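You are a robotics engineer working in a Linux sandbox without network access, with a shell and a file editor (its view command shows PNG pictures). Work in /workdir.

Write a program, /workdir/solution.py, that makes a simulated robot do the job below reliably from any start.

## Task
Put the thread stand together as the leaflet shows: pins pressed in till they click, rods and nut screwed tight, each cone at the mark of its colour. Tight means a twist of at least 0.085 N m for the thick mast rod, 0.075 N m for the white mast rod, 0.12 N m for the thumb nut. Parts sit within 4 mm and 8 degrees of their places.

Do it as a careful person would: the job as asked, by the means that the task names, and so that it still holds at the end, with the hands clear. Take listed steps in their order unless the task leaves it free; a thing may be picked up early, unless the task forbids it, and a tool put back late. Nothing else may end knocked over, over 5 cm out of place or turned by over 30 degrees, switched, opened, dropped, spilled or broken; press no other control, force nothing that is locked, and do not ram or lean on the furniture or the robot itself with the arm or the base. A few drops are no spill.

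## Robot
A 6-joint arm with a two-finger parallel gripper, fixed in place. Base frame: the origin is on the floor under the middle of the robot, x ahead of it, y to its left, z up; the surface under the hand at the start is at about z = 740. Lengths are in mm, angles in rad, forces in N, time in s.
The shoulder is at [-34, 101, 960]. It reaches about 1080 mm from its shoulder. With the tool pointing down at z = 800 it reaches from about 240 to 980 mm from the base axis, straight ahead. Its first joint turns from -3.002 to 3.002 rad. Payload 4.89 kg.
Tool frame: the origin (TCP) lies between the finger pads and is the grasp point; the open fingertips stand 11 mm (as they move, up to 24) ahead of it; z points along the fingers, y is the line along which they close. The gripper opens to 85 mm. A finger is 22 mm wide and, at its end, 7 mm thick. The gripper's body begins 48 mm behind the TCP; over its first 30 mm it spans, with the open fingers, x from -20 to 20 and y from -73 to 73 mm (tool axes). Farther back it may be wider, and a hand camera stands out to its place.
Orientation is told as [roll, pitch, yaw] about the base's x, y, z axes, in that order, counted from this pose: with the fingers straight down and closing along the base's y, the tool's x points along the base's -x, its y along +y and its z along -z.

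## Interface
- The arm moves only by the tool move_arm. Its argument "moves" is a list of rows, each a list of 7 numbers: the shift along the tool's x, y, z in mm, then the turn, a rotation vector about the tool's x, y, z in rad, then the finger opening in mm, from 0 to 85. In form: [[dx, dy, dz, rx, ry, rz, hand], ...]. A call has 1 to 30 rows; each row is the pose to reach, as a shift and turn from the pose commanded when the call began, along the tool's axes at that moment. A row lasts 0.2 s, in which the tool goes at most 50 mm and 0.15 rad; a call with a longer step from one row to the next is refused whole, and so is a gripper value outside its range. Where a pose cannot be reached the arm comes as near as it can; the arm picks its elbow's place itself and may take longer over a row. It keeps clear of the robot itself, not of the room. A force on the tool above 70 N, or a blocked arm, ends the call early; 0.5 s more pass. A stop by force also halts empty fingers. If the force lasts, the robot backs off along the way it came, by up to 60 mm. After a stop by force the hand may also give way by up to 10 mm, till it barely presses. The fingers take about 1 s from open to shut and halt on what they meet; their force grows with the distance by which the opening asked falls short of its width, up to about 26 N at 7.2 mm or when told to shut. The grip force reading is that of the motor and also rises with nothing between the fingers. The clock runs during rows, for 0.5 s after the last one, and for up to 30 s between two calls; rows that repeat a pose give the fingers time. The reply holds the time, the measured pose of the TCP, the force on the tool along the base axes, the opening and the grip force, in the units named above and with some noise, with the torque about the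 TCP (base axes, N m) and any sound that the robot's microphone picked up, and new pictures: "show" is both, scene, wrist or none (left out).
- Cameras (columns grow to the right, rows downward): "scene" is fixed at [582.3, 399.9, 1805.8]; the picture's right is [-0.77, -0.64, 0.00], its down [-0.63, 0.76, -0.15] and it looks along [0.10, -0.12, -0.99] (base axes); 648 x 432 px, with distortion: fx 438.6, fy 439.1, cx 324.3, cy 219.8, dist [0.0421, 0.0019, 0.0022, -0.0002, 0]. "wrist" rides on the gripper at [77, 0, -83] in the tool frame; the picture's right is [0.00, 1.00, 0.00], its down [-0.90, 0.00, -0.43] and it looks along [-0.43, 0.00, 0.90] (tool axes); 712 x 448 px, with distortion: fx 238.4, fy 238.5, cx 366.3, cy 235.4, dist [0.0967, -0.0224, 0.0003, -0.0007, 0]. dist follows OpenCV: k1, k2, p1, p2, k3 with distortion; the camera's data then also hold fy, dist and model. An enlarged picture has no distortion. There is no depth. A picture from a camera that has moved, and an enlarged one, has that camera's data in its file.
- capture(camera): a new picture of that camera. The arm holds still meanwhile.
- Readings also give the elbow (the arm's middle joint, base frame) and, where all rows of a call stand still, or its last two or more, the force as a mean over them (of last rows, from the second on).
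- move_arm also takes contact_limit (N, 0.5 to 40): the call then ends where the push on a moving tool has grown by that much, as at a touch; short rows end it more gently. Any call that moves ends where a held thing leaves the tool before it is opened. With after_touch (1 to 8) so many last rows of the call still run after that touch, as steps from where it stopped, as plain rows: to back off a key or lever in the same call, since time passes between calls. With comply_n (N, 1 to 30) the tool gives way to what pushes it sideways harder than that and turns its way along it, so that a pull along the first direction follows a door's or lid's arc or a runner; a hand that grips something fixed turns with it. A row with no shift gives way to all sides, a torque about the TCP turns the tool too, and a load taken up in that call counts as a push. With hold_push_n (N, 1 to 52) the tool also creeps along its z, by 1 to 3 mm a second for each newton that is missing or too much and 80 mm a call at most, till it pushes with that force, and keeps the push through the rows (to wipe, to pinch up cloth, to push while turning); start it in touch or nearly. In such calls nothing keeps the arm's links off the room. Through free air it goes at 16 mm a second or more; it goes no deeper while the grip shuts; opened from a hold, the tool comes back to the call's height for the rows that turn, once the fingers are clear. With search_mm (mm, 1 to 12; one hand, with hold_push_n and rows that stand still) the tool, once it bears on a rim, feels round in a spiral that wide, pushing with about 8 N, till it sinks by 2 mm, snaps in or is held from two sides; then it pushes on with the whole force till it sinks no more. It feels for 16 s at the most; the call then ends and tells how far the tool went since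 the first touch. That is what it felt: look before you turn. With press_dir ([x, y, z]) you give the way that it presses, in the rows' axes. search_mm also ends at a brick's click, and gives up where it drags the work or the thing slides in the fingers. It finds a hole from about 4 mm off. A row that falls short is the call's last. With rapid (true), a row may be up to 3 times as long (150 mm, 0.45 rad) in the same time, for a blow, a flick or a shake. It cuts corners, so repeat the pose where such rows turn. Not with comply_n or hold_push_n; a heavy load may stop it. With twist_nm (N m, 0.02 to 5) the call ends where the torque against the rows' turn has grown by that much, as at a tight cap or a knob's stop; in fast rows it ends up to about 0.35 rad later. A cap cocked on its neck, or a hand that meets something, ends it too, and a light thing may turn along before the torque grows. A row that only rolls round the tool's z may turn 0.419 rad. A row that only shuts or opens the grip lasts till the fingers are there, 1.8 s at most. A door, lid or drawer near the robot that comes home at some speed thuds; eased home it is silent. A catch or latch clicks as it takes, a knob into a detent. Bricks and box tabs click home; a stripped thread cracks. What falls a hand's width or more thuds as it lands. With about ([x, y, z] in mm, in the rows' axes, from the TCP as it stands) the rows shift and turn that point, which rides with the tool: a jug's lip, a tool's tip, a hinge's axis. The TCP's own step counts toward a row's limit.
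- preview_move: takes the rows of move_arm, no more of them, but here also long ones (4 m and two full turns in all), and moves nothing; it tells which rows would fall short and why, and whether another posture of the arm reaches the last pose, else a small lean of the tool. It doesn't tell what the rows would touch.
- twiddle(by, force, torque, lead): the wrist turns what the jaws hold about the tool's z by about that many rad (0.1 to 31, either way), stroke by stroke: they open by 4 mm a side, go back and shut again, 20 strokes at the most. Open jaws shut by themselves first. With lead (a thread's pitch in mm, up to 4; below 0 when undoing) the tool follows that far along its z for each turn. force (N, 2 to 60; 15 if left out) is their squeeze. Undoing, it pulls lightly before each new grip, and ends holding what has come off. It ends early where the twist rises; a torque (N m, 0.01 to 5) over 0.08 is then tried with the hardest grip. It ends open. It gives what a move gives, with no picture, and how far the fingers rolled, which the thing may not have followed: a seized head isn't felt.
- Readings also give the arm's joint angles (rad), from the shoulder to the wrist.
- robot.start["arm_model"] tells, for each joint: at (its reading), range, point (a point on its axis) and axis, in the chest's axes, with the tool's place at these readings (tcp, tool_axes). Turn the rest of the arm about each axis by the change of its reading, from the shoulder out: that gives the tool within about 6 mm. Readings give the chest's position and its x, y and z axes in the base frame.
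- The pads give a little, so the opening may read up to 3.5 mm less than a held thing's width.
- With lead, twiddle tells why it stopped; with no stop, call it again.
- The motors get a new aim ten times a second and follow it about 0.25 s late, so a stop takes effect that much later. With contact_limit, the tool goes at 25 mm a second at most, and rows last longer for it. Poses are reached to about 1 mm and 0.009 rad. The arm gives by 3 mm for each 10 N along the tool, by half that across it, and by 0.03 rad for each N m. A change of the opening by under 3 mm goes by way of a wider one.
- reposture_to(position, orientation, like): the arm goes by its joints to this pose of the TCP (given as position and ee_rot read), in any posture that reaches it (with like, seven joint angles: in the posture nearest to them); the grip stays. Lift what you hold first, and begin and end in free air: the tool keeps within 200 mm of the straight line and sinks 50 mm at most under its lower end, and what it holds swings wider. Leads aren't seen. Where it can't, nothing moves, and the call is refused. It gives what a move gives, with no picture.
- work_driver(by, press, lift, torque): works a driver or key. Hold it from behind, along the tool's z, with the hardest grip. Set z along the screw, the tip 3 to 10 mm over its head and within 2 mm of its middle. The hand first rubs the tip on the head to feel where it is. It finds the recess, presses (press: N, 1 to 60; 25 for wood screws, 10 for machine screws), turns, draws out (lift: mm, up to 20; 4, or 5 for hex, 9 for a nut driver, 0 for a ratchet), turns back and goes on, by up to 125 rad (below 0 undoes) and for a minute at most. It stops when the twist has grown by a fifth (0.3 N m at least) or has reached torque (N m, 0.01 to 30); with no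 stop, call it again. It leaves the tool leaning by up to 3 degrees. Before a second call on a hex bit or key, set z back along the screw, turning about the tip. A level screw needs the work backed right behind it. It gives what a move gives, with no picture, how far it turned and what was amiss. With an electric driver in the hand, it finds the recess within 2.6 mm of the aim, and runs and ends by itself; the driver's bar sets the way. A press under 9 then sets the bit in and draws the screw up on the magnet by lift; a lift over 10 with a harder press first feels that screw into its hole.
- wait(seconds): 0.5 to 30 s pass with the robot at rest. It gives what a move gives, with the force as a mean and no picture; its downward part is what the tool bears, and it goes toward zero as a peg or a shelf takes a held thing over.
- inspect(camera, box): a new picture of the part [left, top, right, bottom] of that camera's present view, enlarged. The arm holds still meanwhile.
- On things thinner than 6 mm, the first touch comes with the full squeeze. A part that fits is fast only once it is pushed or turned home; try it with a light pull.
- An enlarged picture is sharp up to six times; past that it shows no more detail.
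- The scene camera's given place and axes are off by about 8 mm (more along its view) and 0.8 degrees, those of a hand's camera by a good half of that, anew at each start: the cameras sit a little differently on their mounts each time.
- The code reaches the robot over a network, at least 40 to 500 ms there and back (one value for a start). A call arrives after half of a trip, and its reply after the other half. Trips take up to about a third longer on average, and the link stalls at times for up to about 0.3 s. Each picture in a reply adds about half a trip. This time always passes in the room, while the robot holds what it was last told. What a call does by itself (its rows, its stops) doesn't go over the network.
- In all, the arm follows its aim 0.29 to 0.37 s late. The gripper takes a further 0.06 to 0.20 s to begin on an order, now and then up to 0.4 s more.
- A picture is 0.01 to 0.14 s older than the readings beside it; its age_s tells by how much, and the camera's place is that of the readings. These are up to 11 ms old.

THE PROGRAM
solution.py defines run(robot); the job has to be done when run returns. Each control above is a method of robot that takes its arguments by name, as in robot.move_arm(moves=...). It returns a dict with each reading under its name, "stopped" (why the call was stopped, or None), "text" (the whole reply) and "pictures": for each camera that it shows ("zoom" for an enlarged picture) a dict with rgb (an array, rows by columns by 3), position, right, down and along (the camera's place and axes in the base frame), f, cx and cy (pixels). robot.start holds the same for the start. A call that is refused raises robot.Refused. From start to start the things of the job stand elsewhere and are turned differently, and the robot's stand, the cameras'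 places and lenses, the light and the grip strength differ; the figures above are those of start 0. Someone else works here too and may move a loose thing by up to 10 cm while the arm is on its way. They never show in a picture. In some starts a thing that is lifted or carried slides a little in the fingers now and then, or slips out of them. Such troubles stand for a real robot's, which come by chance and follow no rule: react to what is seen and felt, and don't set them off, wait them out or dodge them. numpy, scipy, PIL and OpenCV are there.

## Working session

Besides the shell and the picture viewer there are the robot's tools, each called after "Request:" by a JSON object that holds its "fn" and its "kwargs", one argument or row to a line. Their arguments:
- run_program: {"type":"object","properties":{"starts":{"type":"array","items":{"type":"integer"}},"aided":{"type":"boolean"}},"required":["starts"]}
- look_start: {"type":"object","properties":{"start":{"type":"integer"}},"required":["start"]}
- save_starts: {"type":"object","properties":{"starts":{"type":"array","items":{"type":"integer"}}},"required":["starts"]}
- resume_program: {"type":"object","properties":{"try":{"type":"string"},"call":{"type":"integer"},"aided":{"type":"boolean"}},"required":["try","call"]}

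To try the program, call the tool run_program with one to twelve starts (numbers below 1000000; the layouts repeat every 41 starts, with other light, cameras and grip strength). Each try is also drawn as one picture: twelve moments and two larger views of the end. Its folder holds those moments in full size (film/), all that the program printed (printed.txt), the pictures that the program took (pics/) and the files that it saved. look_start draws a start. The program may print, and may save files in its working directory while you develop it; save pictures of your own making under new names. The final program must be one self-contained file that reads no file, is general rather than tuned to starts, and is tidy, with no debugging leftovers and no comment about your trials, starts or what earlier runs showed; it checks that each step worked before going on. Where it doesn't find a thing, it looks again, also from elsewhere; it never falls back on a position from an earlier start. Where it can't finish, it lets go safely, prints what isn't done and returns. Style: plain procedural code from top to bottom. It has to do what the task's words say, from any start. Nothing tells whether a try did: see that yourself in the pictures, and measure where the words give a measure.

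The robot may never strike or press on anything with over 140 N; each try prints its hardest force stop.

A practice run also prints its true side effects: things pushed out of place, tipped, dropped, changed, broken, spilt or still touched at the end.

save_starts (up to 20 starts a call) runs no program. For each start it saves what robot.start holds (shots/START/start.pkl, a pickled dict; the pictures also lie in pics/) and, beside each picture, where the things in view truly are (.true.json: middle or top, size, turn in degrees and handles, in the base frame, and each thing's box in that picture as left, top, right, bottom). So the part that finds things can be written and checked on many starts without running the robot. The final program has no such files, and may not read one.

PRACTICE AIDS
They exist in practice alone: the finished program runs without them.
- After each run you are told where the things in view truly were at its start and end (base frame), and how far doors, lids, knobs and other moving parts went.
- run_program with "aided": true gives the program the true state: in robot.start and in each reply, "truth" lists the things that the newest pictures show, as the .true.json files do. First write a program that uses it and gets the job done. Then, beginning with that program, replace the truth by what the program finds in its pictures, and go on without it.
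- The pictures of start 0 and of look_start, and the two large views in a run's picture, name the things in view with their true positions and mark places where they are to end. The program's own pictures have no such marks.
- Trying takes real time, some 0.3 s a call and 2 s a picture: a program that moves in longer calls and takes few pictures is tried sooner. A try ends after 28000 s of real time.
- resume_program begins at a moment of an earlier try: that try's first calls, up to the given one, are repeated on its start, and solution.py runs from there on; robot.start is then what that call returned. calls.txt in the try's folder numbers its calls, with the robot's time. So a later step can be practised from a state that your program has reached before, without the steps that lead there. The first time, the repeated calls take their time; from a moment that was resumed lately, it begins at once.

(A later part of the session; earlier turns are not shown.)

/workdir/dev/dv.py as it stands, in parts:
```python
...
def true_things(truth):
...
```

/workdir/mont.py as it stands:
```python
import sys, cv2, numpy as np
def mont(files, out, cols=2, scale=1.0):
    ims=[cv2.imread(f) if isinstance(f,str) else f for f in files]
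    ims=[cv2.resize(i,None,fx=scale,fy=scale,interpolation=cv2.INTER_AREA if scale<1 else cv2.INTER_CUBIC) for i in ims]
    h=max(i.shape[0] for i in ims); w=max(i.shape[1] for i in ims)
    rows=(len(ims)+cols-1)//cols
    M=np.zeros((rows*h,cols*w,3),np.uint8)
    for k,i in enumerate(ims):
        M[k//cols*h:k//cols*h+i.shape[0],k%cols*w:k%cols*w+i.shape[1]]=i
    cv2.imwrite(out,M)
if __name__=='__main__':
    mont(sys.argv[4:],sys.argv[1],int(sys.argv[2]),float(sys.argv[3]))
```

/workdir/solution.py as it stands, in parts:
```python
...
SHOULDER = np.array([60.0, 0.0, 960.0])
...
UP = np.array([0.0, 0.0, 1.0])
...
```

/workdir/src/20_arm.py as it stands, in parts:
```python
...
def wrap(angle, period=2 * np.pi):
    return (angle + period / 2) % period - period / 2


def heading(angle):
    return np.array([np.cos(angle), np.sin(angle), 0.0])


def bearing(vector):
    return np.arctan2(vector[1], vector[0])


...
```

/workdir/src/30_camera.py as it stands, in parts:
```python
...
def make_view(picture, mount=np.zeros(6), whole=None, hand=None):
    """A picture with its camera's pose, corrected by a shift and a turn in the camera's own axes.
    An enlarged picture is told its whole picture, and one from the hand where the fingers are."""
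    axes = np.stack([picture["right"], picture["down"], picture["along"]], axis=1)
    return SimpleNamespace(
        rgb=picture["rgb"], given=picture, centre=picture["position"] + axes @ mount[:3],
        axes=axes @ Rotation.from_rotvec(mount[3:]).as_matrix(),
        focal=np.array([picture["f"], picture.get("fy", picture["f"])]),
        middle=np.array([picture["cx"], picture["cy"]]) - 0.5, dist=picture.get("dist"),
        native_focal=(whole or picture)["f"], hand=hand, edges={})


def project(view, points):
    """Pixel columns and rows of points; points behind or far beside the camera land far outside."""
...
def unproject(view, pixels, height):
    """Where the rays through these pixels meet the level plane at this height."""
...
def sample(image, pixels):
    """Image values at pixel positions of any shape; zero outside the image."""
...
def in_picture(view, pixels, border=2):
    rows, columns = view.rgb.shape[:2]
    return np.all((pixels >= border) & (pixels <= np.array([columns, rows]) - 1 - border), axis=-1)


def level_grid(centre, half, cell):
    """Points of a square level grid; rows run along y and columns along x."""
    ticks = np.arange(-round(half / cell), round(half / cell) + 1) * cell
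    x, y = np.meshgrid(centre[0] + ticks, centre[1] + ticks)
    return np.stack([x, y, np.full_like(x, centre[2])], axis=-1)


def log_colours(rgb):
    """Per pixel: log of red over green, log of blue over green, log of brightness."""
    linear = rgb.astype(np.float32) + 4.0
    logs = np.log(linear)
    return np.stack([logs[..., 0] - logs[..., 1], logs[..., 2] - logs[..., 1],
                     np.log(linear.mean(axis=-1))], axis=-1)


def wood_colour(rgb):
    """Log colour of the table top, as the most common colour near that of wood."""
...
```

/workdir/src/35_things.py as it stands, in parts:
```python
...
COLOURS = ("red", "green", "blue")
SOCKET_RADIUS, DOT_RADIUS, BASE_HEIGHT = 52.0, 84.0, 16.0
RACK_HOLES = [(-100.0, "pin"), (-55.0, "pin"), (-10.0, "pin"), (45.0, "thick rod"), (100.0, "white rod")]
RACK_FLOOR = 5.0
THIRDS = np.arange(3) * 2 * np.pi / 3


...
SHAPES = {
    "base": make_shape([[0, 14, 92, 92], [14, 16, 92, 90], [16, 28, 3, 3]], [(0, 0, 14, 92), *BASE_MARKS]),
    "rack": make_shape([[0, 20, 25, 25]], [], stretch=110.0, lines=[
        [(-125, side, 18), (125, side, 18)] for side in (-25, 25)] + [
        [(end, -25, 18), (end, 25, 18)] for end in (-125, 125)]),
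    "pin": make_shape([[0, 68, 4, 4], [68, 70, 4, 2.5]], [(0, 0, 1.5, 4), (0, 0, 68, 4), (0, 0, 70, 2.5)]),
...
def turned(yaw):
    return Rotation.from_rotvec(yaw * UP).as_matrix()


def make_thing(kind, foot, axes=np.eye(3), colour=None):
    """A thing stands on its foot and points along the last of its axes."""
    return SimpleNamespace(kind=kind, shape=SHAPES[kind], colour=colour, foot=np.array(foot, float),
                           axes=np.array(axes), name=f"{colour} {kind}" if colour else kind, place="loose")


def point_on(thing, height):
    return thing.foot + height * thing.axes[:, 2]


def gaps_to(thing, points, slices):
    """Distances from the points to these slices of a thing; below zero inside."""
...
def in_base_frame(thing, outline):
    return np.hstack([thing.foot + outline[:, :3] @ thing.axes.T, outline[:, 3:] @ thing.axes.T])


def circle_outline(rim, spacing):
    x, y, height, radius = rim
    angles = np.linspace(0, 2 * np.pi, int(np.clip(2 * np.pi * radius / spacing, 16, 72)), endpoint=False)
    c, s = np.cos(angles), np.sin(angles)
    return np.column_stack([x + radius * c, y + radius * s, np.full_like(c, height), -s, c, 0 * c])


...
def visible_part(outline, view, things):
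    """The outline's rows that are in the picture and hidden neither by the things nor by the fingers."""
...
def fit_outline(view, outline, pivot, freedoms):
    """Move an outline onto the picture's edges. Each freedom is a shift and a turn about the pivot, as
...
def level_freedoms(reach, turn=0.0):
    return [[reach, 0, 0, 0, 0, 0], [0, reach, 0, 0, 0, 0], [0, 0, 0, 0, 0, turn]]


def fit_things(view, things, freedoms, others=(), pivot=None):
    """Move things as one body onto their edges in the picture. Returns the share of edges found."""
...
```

```bash
cd /workdir && cat > src/45_find.py <<'EOF'
# ---------------------------------------------------------------- finding things

# Log colours against the wood's: red over green, blue over green, and the tolerance.
TINTS = {"red": (0.92, 0.2, 0.36), "green": (-0.71, -0.2, 0.3), "blue": (-0.49, 0.85, 0.27), "wood": (0, 0, 0.1),
         "white": (-0.13, 0.2, 0.075), "steel": (-0.13, 0.32, 0.16), "black": (-0.1, 0.3, 0.22)}
SURE_MATCH = 0.5


def likeness(view, points, tint):
    """From 0 to 1, how much the picture shows this tint at the points."""
    if view.tones is None:
        view.tones = log_colours(cv2.GaussianBlur(view.rgb, (0, 0), 0.9))
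    pixels = project(view, points)
    tones = sample(view.tones, pixels) - view.wood
    alike = np.clip(1.5 - np.linalg.norm(tones[..., :2] - TINTS[tint][:2], axis=-1) / TINTS[tint][2], 0, 1)
    light = tones[..., 2]
    shade = {"black": -0.55 - light, "white": light + 0.45, "steel": light + 1.05}.get(tint, light + 2.2)
    return (alike * np.clip(shade / 0.3, 0, 1) * in_picture(view, pixels)).astype(np.float32)


def best_spots(grid, scores, apart, count):
    peaks = np.flatnonzero((scores == ndimage.maximum_filter(scores, apart)) & (scores > 0.03))
    return grid.reshape(-1, 3)[peaks[np.argsort(-scores.ravel()[peaks])[:count]]]


def ring_kernel(bands, cell):
    """A kernel that adds up the means over rings [inner radius, outer radius, weight]."""
    radii = np.linalg.norm(level_grid((0, 0, 0), max(band[1] for band in bands), cell), axis=-1)
    masks = [(radii >= inner) & (radii <= outer) for inner, outer, _ in bands]
    return sum(band[2] * mask / mask.sum() for band, mask in zip(bands, masks)).astype(np.float32)


def find_base(view, middle, half, table):
    """The base, found as a white disc with its three colours in their places, or None."""
    grid = level_grid([*middle[:2], table + BASE_HEIGHT], half, 3.0)
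    scores = cv2.filter2D(likeness(view, grid, "white"), -1, ring_kernel([(0, 88, 1), (98, 116, -1)], 3.0))
    yaws = np.radians(np.arange(0, 360, 2.0))
    found = []
    for spot in best_spots(grid, scores, 25, 4):
        base = make_thing("base", spot - BASE_HEIGHT * UP)
        rim = visible_part(in_base_frame(base, circle_outline(base.shape.rims[0], 3.0)), view, [])
        base.foot += fit_outline(view, rim, base.foot, level_freedoms(25) + [[0, 0, 12, 0, 0, 0]])[0][:3]
        marks = 0
        for colour, third in zip(COLOURS, THIRDS):
            ways = np.stack([heading(yaw + third) for yaw in yaws])
            points = point_on(base, BASE_HEIGHT) + ways[:, None] * np.array([42, 62, 82, 84, 86])[:, None]
            marks = marks + likeness(view, points, colour).mean(axis=1) / 3
        marks = ndimage.gaussian_filter1d(marks, 1.0, mode="wrap")
        base.axes = turned(yaws[np.argmax(marks)])
        quality = fit_things(view, [base], level_freedoms(5, 0.05) + [[0, 0, 12, 0, 0, 0]])
        found.append((marks.max() + quality, base))
    score, base = max(found, key=lambda pair: pair[0], default=(0, None))
    return base if score > 0.75 else None


def spoke_yaw(view, middle):
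    yaws = np.radians(np.arange(0, 120, 2.0))
    ways = np.stack([heading(yaw + third) for yaw in yaws for third in THIRDS])
    points = middle + 6 * UP + ways[:, None] * np.linspace(18, 40, 12)[:, None]
    return yaws[np.argmax(likeness(view, points, "steel").reshape(len(yaws), -1).mean(axis=1))]


def find_standing(view, kind, colour, middle, half, floor):
    """Things of a kind that may stand at this height within a square, each with its match, best first."""
    shape = SHAPES[kind]
    radius = shape.slices[:, 2].max()
    tint, height, bands = {
        "cone": (colour, 45, [(0, 22, 1), (48, 60, -0.5)]),
        "holder": ("black", 18, [(0, 13, 1), (24, 32, -0.7)]),
        "nut": ("black", 11, [(0, 11, 1), (19, 27, -0.7)]),
        "ring": ("steel", 7, [(0, 11, 0.4), (44, 48, 1), (20, 38, -0.7), (58, 64, -0.7)]),
    }.get(kind, ("steel", shape.slices[0, 1], [(0, radius, 1), (radius + 5, radius + 12, -0.7)]))
    grid = level_grid([*middle[:2], floor + height], half, 2.0)
    scores = cv2.filter2D(likeness(view, grid, tint), -1, ring_kernel(bands, 2.0))
    found = []
    for spot in best_spots(grid, scores, 15, 14 if tint == "black" else 5):
        thing = make_thing(kind, spot - height * UP, colour=colour)
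        if kind == "ring":
            thing.axes = turned(spoke_yaw(view, thing.foot))
        for reach in (radius * 0.6 + 3, 3.0):
            quality = fit_things(view, [thing], level_freedoms(reach, 0.1 if kind == "ring" else 0))
        found.append((quality, thing))
    return sorted(found, key=lambda pair: -pair[0])


def rack_parts(rack):
    return [make_thing(kind, rack.foot + rack.axes @ [offset, 0, RACK_FLOOR]) for offset, kind in RACK_HOLES]


def find_rack(view, middle, half, table, allowed):
    """The pin block, found by the row of steel tops that stand in it, or None."""
    cell, tops = 2.0, {}
    for kind in ("pin", "thick rod", "white rod"):
        _, height, radius, _ = SHAPES[kind].slices[0]
        grid = level_grid([*middle[:2], table + RACK_FLOOR + height], half, cell)
        kernel = ring_kernel([(0, radius - 1, 1), (radius + 4, radius + 12, -1)], cell)
        tops[kind] = cv2.dilate(np.clip(cv2.filter2D(likeness(view, grid, "steel"), -1, kernel), 0, 0.5), np.ones((3, 3)))
    yaws = np.radians(np.arange(0, 360, 2.0))
    best, best_yaw = np.zeros(grid.shape[:2], np.float32), np.zeros(grid.shape[:2])
    for yaw in yaws:
        row = np.array([np.roll(tops[kind], np.round(-offset / cell * heading(yaw)[1::-1]).astype(int), (0, 1))
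                        for offset, kind in RACK_HOLES])
        scores = row.mean(axis=0) + row.min(axis=0)
        best_yaw[scores > best] = yaw
        best = np.maximum(best, scores)
    found = []
    for spot in best_spots(grid, best, 15, 12):
        row, column = np.round((spot - grid[0, 0])[1::-1] / cell).astype(int)
        rack = make_thing("rack", [*spot[:2], table], turned(best_yaw[row, column]))
        if allowed(rack.foot):
            found.append((fit_things(view, [rack, *rack_parts(rack)], level_freedoms(5, 0.03)), rack))
    quality, rack = max(found, key=lambda pair: pair[0], default=(0, None))
    return rack if quality > 0.35 else None


def polygon_sides(grid, mask, shortest):
    """The long sides of a mask's convex hull: start, end and outward normal."""
    hull = cv2.approxPolyDP(cv2.convexHull(cv2.findNonZero(mask.astype(np.uint8))), 2.5, True)[:, 0]
    corners = grid[hull[:, 1], hull[:, 0]]
    for start, end in zip(corners, np.roll(corners, -1, axis=0)):
        if np.linalg.norm(end - start) > shortest:
            normal = heading(bearing(end - start) + np.pi / 2)
            yield start, end, normal * np.sign(normal @ (start - corners.mean(axis=0)))


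def map_room(job, view):
    """Note the table's top, its bare spots, and the walls and leaflets as sets of planes."""
    grid = level_grid([*job.base.foot[:2], job.table], 750, 4.0)
    wood = ndimage.binary_opening(likeness(view, grid, "wood") > 0.5, iterations=2)
    patches = ndimage.label(wood)[0]
    wood = patches == np.argmax(np.bincount(patches[wood]))
    inland = ndimage.distance_transform_edt(ndimage.binary_closing(wood, iterations=1)) * 4.0
    job.bare_spots = grid[::4, ::4][inland[::4, ::4] > 45]
    job.barriers, job.table_sides = [], []
    for start, end, normal in polygon_sides(grid, wood, 60):
        beyond = np.linspace(start, end, 20) + 45 * normal
        seen = in_picture(view, project(view, beyond), 6)
        if seen.mean() > 0.5 and likeness(view, beyond[seen], "white").mean() < 0.3:
            job.table_sides.append([*normal, -normal @ start])
            if np.linalg.norm(end - start) > 250 and normal @ (start - SHOULDER) > 350:
                job.barriers.append(np.array([[*-normal, normal @ start + WALL_GAP]]))
    paper = (likeness(view, grid, "white") > 0.5) & (np.linalg.norm(grid - job.base.foot, axis=-1) > 110)
    sheets, count = ndimage.label(ndimage.binary_opening(ndimage.binary_fill_holes(
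        ndimage.binary_closing(paper, iterations=2)), iterations=3))
    for sheet in (sheets == label for label in range(1, count + 1)):
        sides = [(np.linalg.norm(end - start) * normal @ heading(bearing(job.base.foot - (start + end) / 2)),
                  start, end, normal) for start, end, normal in polygon_sides(grid, sheet, 60)
                 if likeness(view, np.linspace(start, end, 20) + 20 * normal, "wood").mean() > 0.5]
        if sheet.sum() > 400 and sides:
            _, start, end, normal = max(sides, key=lambda side: side[0])
            along, face = heading(bearing(end - start)), 0.81 * normal + 0.59 * UP
            job.barriers.append(np.array([[*face, -face @ start - 4], [*along, -along @ end], [*-along, along @ start],
                                          [*normal, -normal @ start], [*UP, -job.table - LEAFLET_HEIGHT]]))


def barrier_gaps(barriers, points):
    """How far the points are from the nearest wall or leaflet, at the least."""
    return np.min([np.full(points.shape[:-1], 1e3)] + [(points @ planes[:, :3].T + planes[:, 3]).max(axis=-1)
                                                       for planes in barriers], axis=0)


def on_table(job, point):
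    return (all(np.dot(side[:3], point) + side[3] < 5 for side in job.table_sides)
            and barrier_gaps(job.barriers, np.array([*point[:2], job.table + 1])) > 5)


def overlaps(thing, others):
    return any(gaps_to(other, point_on(thing, thing.shape.height / 2), other.shape.bulk) < 3 for other in others)


def survey(job, view):
    """The rack and the parts that a picture of the whole table shows."""
    middle, half = job.base.foot, 620
    rack = find_rack(view, middle, half, job.table,
                     lambda foot: on_table(job, foot) and np.linalg.norm(foot - middle) > 105)
    things = [rack, *rack_parts(rack)] if rack else []
    wanted = [("cone", colour) for colour in COLOURS] + [("ring", None), ("nut", None)] + [("holder", None)] * 3
    found = [pair for look in dict.fromkeys(wanted) for pair in find_standing(view, *look, middle, half, job.table)]
    for quality, thing in sorted(found, key=lambda pair: -pair[0]):
        if (quality > 0.35 and (thing.kind, thing.colour) in wanted and on_table(job, thing.foot)
                and not overlaps(thing, [job.base, *things])):
            wanted.remove((thing.kind, thing.colour))
            thing.quality = quality
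            things.append(thing)
    return things


EOF
python3 - <<'EOF'
s=open('/workdir/src/30_camera.py').read()
s=s.replace("hand=hand, edges={})","hand=hand, edges={}, tones=None, wood=None)")
open('/workdir/src/30_camera.py','w').write(s)
s=open('/workdir/src/35_things.py').read()
s=s.replace("RACK_FLOOR = 5.0\n","RACK_FLOOR = 5.0\nWALL_GAP, LEAFLET_HEIGHT = 22.0, 270.0\n")
open('/workdir/src/35_things.py','w').write(s)
EOF
cat > dev/t_sur.py <<'EOF'
exec(open('/workdir/dev/dv.py').read())
ds=pickle.load(open('tmp/ds.pkl','rb')); M=pickle.load(open('tmp/mounts.pkl','rb'))
ims=[]
for s,d in sorted(ds.items()):
    t0=time.time(); T=true_things(d['truth']); b=make_thing('base',M[s][6:9],turned(M[s][9]))
    v=make_view(d['mosaic'],np.zeros(6),d['scene']); v.wood=wood_colour(v.rgb)
    bb=find_base(v,unproject(v,v.middle,740)[0],560,740)
    v.centre=v.centre+b.foot-bb.foot
    job=SimpleNamespace(base=b,table=b.foot[2]); t1=time.time()
    map_room(job,v); things=survey(job,v)
    errs=[]
    for t in things:
        c=[np.linalg.norm((o.foot-t.foot)[:2]) for o in T if o.name==t.name]
        errs.append(f"{t.name[:3]}:{min(c) if c else -1:.0f}"+(f"/{t.quality:.2f}" if hasattr(t,'quality') else ''))
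    print(s,'yaw',round(np.degrees(wrap(bearing(bb.axes[:,0])-M[s][9])),1),len(things),' '.join(errs),[len(x) for x in job.barriers],round(t1-t0,1),round(time.time()-t1,1))
    g=level_grid(b.foot,600,2.5); im=sample(v.rgb,project(v,g))[...,::-1].copy(); im=np.clip(im*1.4,0,255).astype(np.uint8)
    gp=barrier_gaps(job.barriers,g+5*UP); im[np.abs(gp)<2]=(0,0,255)
    P=lambda p:tuple(int(x) for x in (p[:2]-g[0,0,:2])/2.5)
    for p in job.bare_spots: cv2.circle(im,P(p),0,(0,255,0),-1)
    for side in job.table_sides: im[np.abs(g@side[:3]+side[3])<1.3]=(255,255,0)
    for t in things: cv2.circle(im,P(t.foot),4,(0,255,255),1)
    ims.append(im[::-1])
mont(ims,'tmp/a.png',4)
EOF
python3 dev/t_sur.py
```

```text
0 yaw 0.4 14 rac:-1 pin:1 pin:2 pin:2 thi:2 whi:2 red:2/0.88 nut:2/0.87 gre:2/0.85 rin:2/0.83 hol:1/0.79 blu:1/0.78 hol:1/0.75 hol:2/0.74 [1, 5] 0.6 2.2
1 yaw -0.7 14 rac:-1 pin:2 pin:2 pin:1 thi:1 whi:2 nut:3/0.88 red:2/0.87 hol:4/0.87 gre:1/0.86 blu:3/0.85 rin:3/0.83 hol:4/0.80 hol:2/0.80 [1, 5] 0.7 2.6
2 yaw -0.1 14 rac:1 pin:1 pin:0 pin:1 thi:0 whi:1 rin:2/0.88 nut:0/0.86 red:2/0.83 blu:3/0.81 gre:3/0.79 hol:2/0.78 hol:2/0.70 hol:2/0.62 [1, 5] 0.3 2.1
3 yaw -0.5 14 rac:-1 pin:-1 pin:-1 pin:-1 thi:2 whi:2 nut:3/0.87 gre:3/0.85 rin:2/0.84 red:2/0.80 blu:1/0.78 hol:2/0.75 hol:3/0.71 hol:0/0.63 [1, 5, 5] 0.3 2.4
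5 yaw 1.1 14 rac:4 pin:4 pin:4 pin:4 thi:4 whi:4 rin:5/0.88 hol:6/0.85 hol:6/0.85 blu:3/0.80 red:5/0.79 gre:3/0.78 nut:5/0.78 hol:3/0.75 [1, 5] 0.5 2.2
6 yaw -0.0 14 rac:1 pin:2 pin:1 pin:1 thi:1 whi:1 hol:1/0.81 rin:1/0.81 gre:0/0.77 red:1/0.76 blu:3/0.75 nut:1/0.70 hol:1/0.67 hol:1/0.65 [1, 5, 5] 0.6 2.4
7 yaw -1.3 14 rac:-1 pin:48 pin:3 pin:2 thi:2 whi:3 nut:6/0.84 hol:4/0.84 rin:6/0.82 gre:3/0.81 hol:7/0.76 red:5/0.75 hol:4/0.74 blu:4/0.70 [1, 5] 0.6 2.3
8 yaw -0.6 14 rac:-1 pin:0 pin:1 pin:1 thi:2 whi:2 rin:1/0.86 blu:2/0.83 gre:2/0.83 red:2/0.79 hol:2/0.77 hol:2/0.76 nut:1/0.73 hol:2/0.67 [1, 5] 0.6 2.3
12 yaw -0.2 14 rac:1 pin:1 pin:1 pin:1 thi:1 whi:1 nut:2/0.87 rin:1/0.81 blu:2/0.80 red:2/0.76 gre:2/0.74 hol:1/0.69 hol:1/0.62 hol:767/0.60 [1, 5, 5] 0.5 2.1
13 yaw 0.1 14 rac:-1 pin:1 pin:1 pin:1 thi:1 whi:1 rin:1/0.86 red:3/0.82 hol:3/0.77 nut:0/0.77 blu:3/0.71 gre:3/0.70 hol:2/0.65 hol:1/0.64 [1, 5, 5] 0.3 2.0
17 yaw 0.4 14 rac:-1 pin:2 pin:2 pin:2 thi:1 whi:1 hol:2/0.89 hol:1/0.84 rin:1/0.82 blu:1/0.81 hol:2/0.80 gre:2/0.80 nut:1/0.79 red:2/0.79 [1, 5] 0.5 2.1
19 yaw -0.3 14 rac:-1 pin:0 pin:0 pin:1 thi:0 whi:1 hol:2/0.88 gre:1/0.87 hol:2/0.87 red:2/0.86 blu:2/0.86 rin:1/0.84 hol:2/0.80 nut:1/0.73 [1, 5, 5] 0.5 2.1
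```

View /workdir/tmp/a.png

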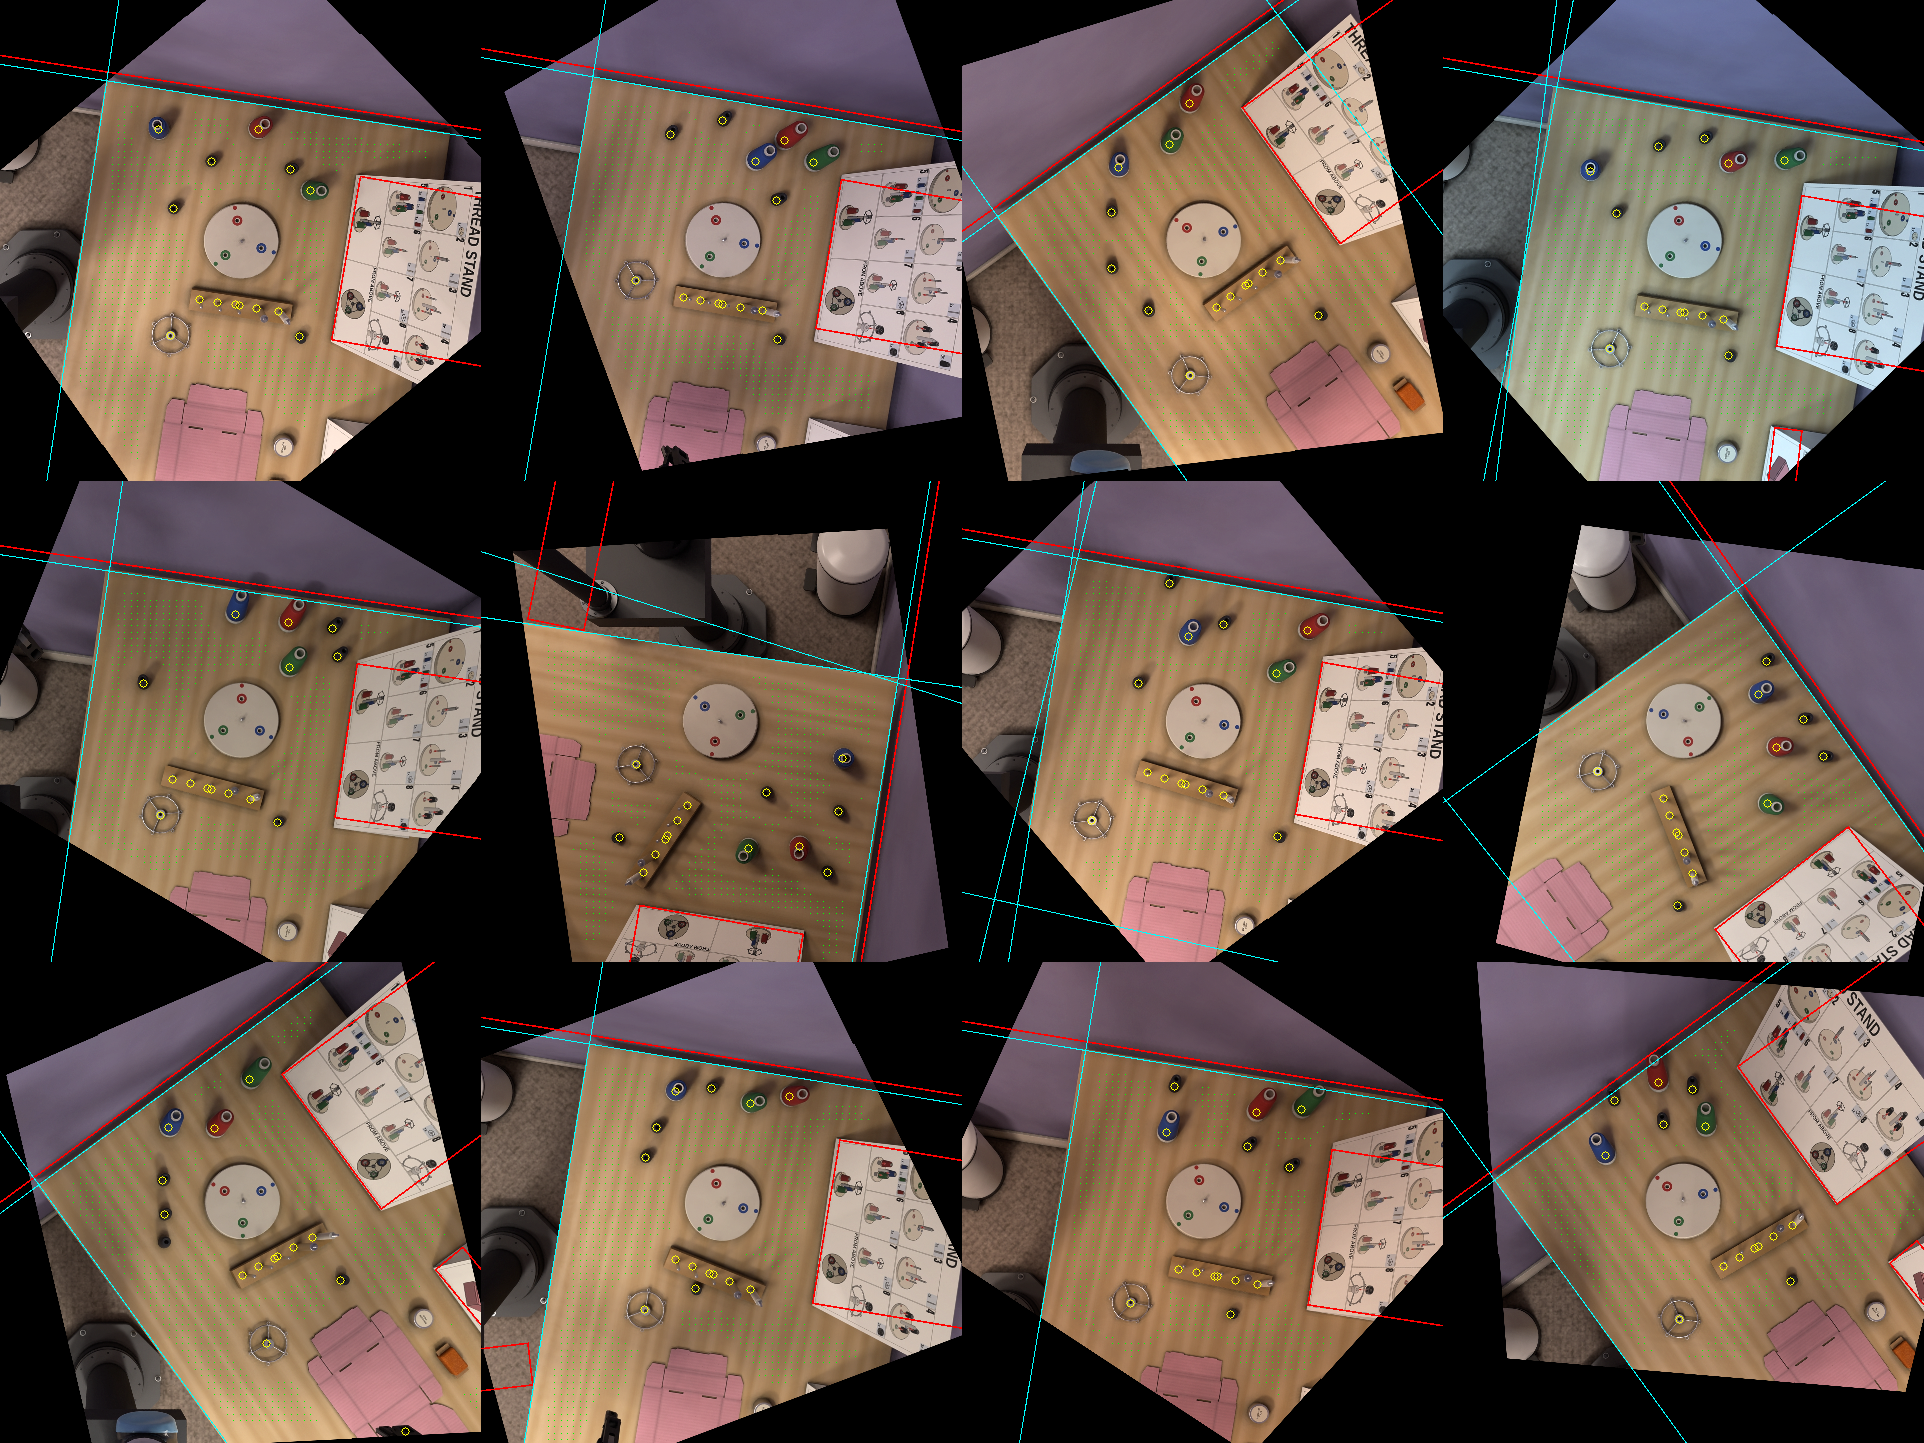

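```bash
cd /workdir && cat dev/e6.py dev/e7.py; grep -n "mean" runs/008_start0/printed.txt | head -8 | cut -c1-330; grep -n "twid" runs/005_start0/printed.txt | head -4 | cut -c1-420; sed -n 1,14p runs/009_start0/printed.txt | cut -c1-330
```

```text
def where(name):
    snap(cam='scene'); return [t for t in S['log'][-1][1]['truth'] if name in t['name']][0]
def screw(tq):
    for i in range(5):
        r=call('twiddle',by=25,force=25,torque=tq,lead=1.0); show('twiddle'); snap(); tr('rod'); tr('base'); tr('ring'); tr('nut')
        if r['stopped']: break
    sync(); S['grip']=S['r']['gripper_width']+6
def run(robot):
    init(robot)
    B=np.array([721.3,265.9]); w=(817,89)
    goto([*S['p'][:2],960]); goto([*w,960],down(-0.157),40); goto([*w,860]); fine([*w,806],step=20); grip(0); show('grip')
    goto([*w,960],step=30); snap(); tr('white')
    goto([*B,960],down(0.3)); fine([*B,918])
    goto([*B,895],step=2,contact_limit=3); show('touch')
    screw(0.1)
    goto([*B,1000]); goto([500,-100,1000],down(0.))
    t=where('ring'); print(t); c=np.array(t['centre'][:2])
    goto([*c,860],down(0.),45); snap(); tr('ring')
    t=[t for t in S['log'][-1][1]['truth'] if 'ring' in t['name']][0]; c=np.array(t['centre'][:2])
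    spoke=np.radians(t['yaw']+120+90-90)
    yaw=(spoke+np.pi/3)%(2*np.pi/3)-np.pi/3
    u=np.array([np.cos(yaw),np.sin(yaw)])
    goto([*(c+6*u),800],down(yaw),32); fine([*(c+6*u),780]); snap(); zoom([*c,750],70)
    goto([*(c+6*u),764],step=2,contact_limit=3); show('down'); zoom([*c,750],70)
    off=S['R'].T@(np.array([*c,740])-S['p']); print('off',off)
    grip(0); show('grip'); zoom([*c,750],70); tr('ring')
    goto(S['cp']+[0,0,230],step=25); zoom(S['p']+[0,0,-20],100); tr('ring')
    R=down(np.radians(41)); tgt=np.array([*B,943.])-R@off
    goto(tgt+[0,0,25],R); fine(tgt); zoom([*B,940],70); tr('ring')
    goto(tgt-[0,0,35],step=2,contact_limit=3); show('touch'); zoom([*B,920],70); tr('ring')
    grip(34); goto(S['cp']+[0,0,60]); zoom([*B,920],70); tr('ring')
    goto([800,60,1000],down(0.)); goto([850,20,860],down(0.),50); snap()
    t=[t for t in S['log'][-1][1]['truth'] if 'nut' in t['name']][0]; c=np.array(t['centre'][:2]); print(t)
    goto([*c,800],down(0.)); fine([*c,767],step=15); grip(0); show('grip'); snap()
    goto(S['cp']+[0,0,230],step=25); snap(); tr('nut')
    goto([*B,997],down(0.3)); fine([*B,970]); zoom([*B,940],70)
    goto([*B,940],step=2,contact_limit=3); show('touch'); zoom([*B,940],70); tr('nut')
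    screw(0.14)
    for tq in (0.17,0.2,0.25,0.3,0.4): print(tq); screw(tq)
    goto(S['cp']+[0,0,50]); snap()
def yawof(name): return [t['yaw'] for t in S['r']['truth'] if name in t['name']]
def tq(n=5):
    v=[call('wait',seconds=0.5)['ft_torque'][2] for i in range(n)]
    return round(float(np.mean(v)),3)
def curve(steps,d=0.04):
    for i in range(steps):
        r=call('move_arm',moves=[[0,0,0,0,0,d,0]]); t=tq()
        print(i,'yaw',round(np.degrees(S['r']['ee_rot'][2]),1),'T',t,yawof('thick'),yawof('white'),yawof('base'),'Fz',S['r']['mean force'][2],[l for l in r['text'].split('\n') if 'heard' in l],flush=True)
def run(robot):
    init(robot); snap()
    call('move_arm',moves=[[0,0,0,0,0,-0.4*k,28] for k in range(1,10)]); show('back')
    grip(0); print(tq(10))
    call('move_arm',moves=[[0,0,0.06*k,0,0,0.4*k,0] for k in range(1,8)]); show('fwd'); snap(); print(yawof('thick'))
    curve(32,0.05)
    grip(28); sync()
    for t in (0.12,0.15,0.2,0.3):
        r=call('twiddle',by=3,force=60,torque=t,lead=1.0); show(f'twiddle {t}'); snap(); tr('thick')
2:[6] grip: t=198.2 p=[816.8, 88.9, 806.5] e=[0.002, 0.0, -0.154] F=[0.1, 0.4, -0.1] T=[-0.01, -0.02, 0.03] w=15.9 g=25.6 stop=None ['mean force: [-0.07, -0.21, 0.04]']
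6:[17] twiddle: t=274.4 p=[721.5, 265.9, 907.6] e=[0.002, -0.003, -2.498] F=[-0.3, -0.8, -0.7] T=[0.02, -0.02, 0.0] w=24.7 g=0.0 stop=None ['mean force: [0.19, 0.16, 0.23]', 'fingers rolled: 18.5', 'strokes: 7']
11:[19] twiddle: t=336.6 p=[721.8, 266.2, 905.9] e=[0.0, 0.002, -2.496] F=[0.2, -0.4, -0.2] T=[-0.04, 0.01, -0.01] w=24.7 g=0.0 stop=None ['mean force: [0.19, -0.03, 0.06]', 'fingers rolled: 15.708', 'strokes: 6']
16:[21] twiddle: t=370.7 p=[721.4, 265.9, 905.6] e=[0.0, 0.009, 0.37] F=[0.7, -0.8, -0.3] T=[0.01, 0.02, 0.03] w=24.2 g=0.1 stop=the twist at the wrist rose to the torque asked for ['mean force: [-0.1, -0.15, 0.17]', 'fingers rolled: 3.176', 'strokes: 4']
26:[35] grip: t=386.4 p=[551.0, 29.1, 764.0] e=[0.0, -0.002, -0.591] F=[0.1, 0.1, 0.1] T=[-0.01, 0.0, 0.02] w=25.9 g=25.4 stop=None ['mean force: [-0.17, -0.11, 0.39]']
36:[61] grip: t=418.1 p=[868.0, 24.9, 767.1] e=[-0.004, -0.005, 0.0] F=[0.4, 0.1, 0.4] T=[0.04, 0.02, 0.01] w=26.4 g=25.8 stop=None ['mean force: [0.11, -0.24, 0.16]']
41:[78] twiddle: t=500.9 p=[720.8, 265.8, 960.0] e=[-0.002, -0.012, -2.492] F=[1.1, 0.1, -0.2] T=[0.01, 0.0, 0.03] w=39.1 g=0.2 stop=None ['mean force: [0.1, 0.04, -0.17]', 'fingers rolled: 18.5', 'strokes: 7']
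46:[80] twiddle: t=564.6 p=[722.3, 266.3, 957.4] e=[-0.011, -0.004, -2.493] F=[0.0, -0.4, -0.2] T=[-0.01, 0.0, -0.02] w=38.3 g=0.1 stop=None ['mean force: [-0.06, -0.24, 0.09]', 'fingers rolled: 15.708', 'strokes: 6']
[2] back: t=155.7 p=[720.6, 265.6, 824.3] e=[-0.003, 0.0, 1.154] F=[0.5, -0.5, -0.3] T=[0.0, -0.02, -0.02] w=27.7 g=0.0 stop=None []
-0.009
[14] fwd: t=171.7 p=[721.2, 266.5, 823.9] e=[0.002, -0.007, -1.653] F=[2.6, 2.7, 0.0] T=[-0.01, 0.03, 0.03] w=17.9 g=26.0 stop=None []
[-29.0]
0 yaw -97.9 T 0.006 [-32.0] [-99.0] [-109.0] Fz -0.06 []
1 yaw -100.5 T 0.004 [-35.0] [-99.0] [-109.0] Fz -0.14 []
2 yaw -103.4 T 0.018 [-38.0] [-99.0] [-109.0] Fz -0.09 []
3 yaw -106.5 T -0.002 [-41.0] [-99.0] [-109.0] Fz 0.2 []
4 yaw -109.4 T -0.024 [-43.0] [-99.0] [-109.0] Fz -0.04 []
5 yaw -111.9 T -0.014 [-46.0] [-99.0] [-109.0] Fz -0.27 []
6 yaw -114.8 T 0.004 [-48.0] [-99.0] [-109.0] Fz -0.16 []
7 yaw -117.6 T -0.016 [-51.0] [-99.0] [-109.0] Fz 0.27 []
8 yaw -120.5 T 0.014 [-54.0] [-99.0] [-109.0] Fz 0.21 []
9 yaw -123.7 T -0.026 [-57.0] [-99.0] [-109.0] Fz 0.09 []
```

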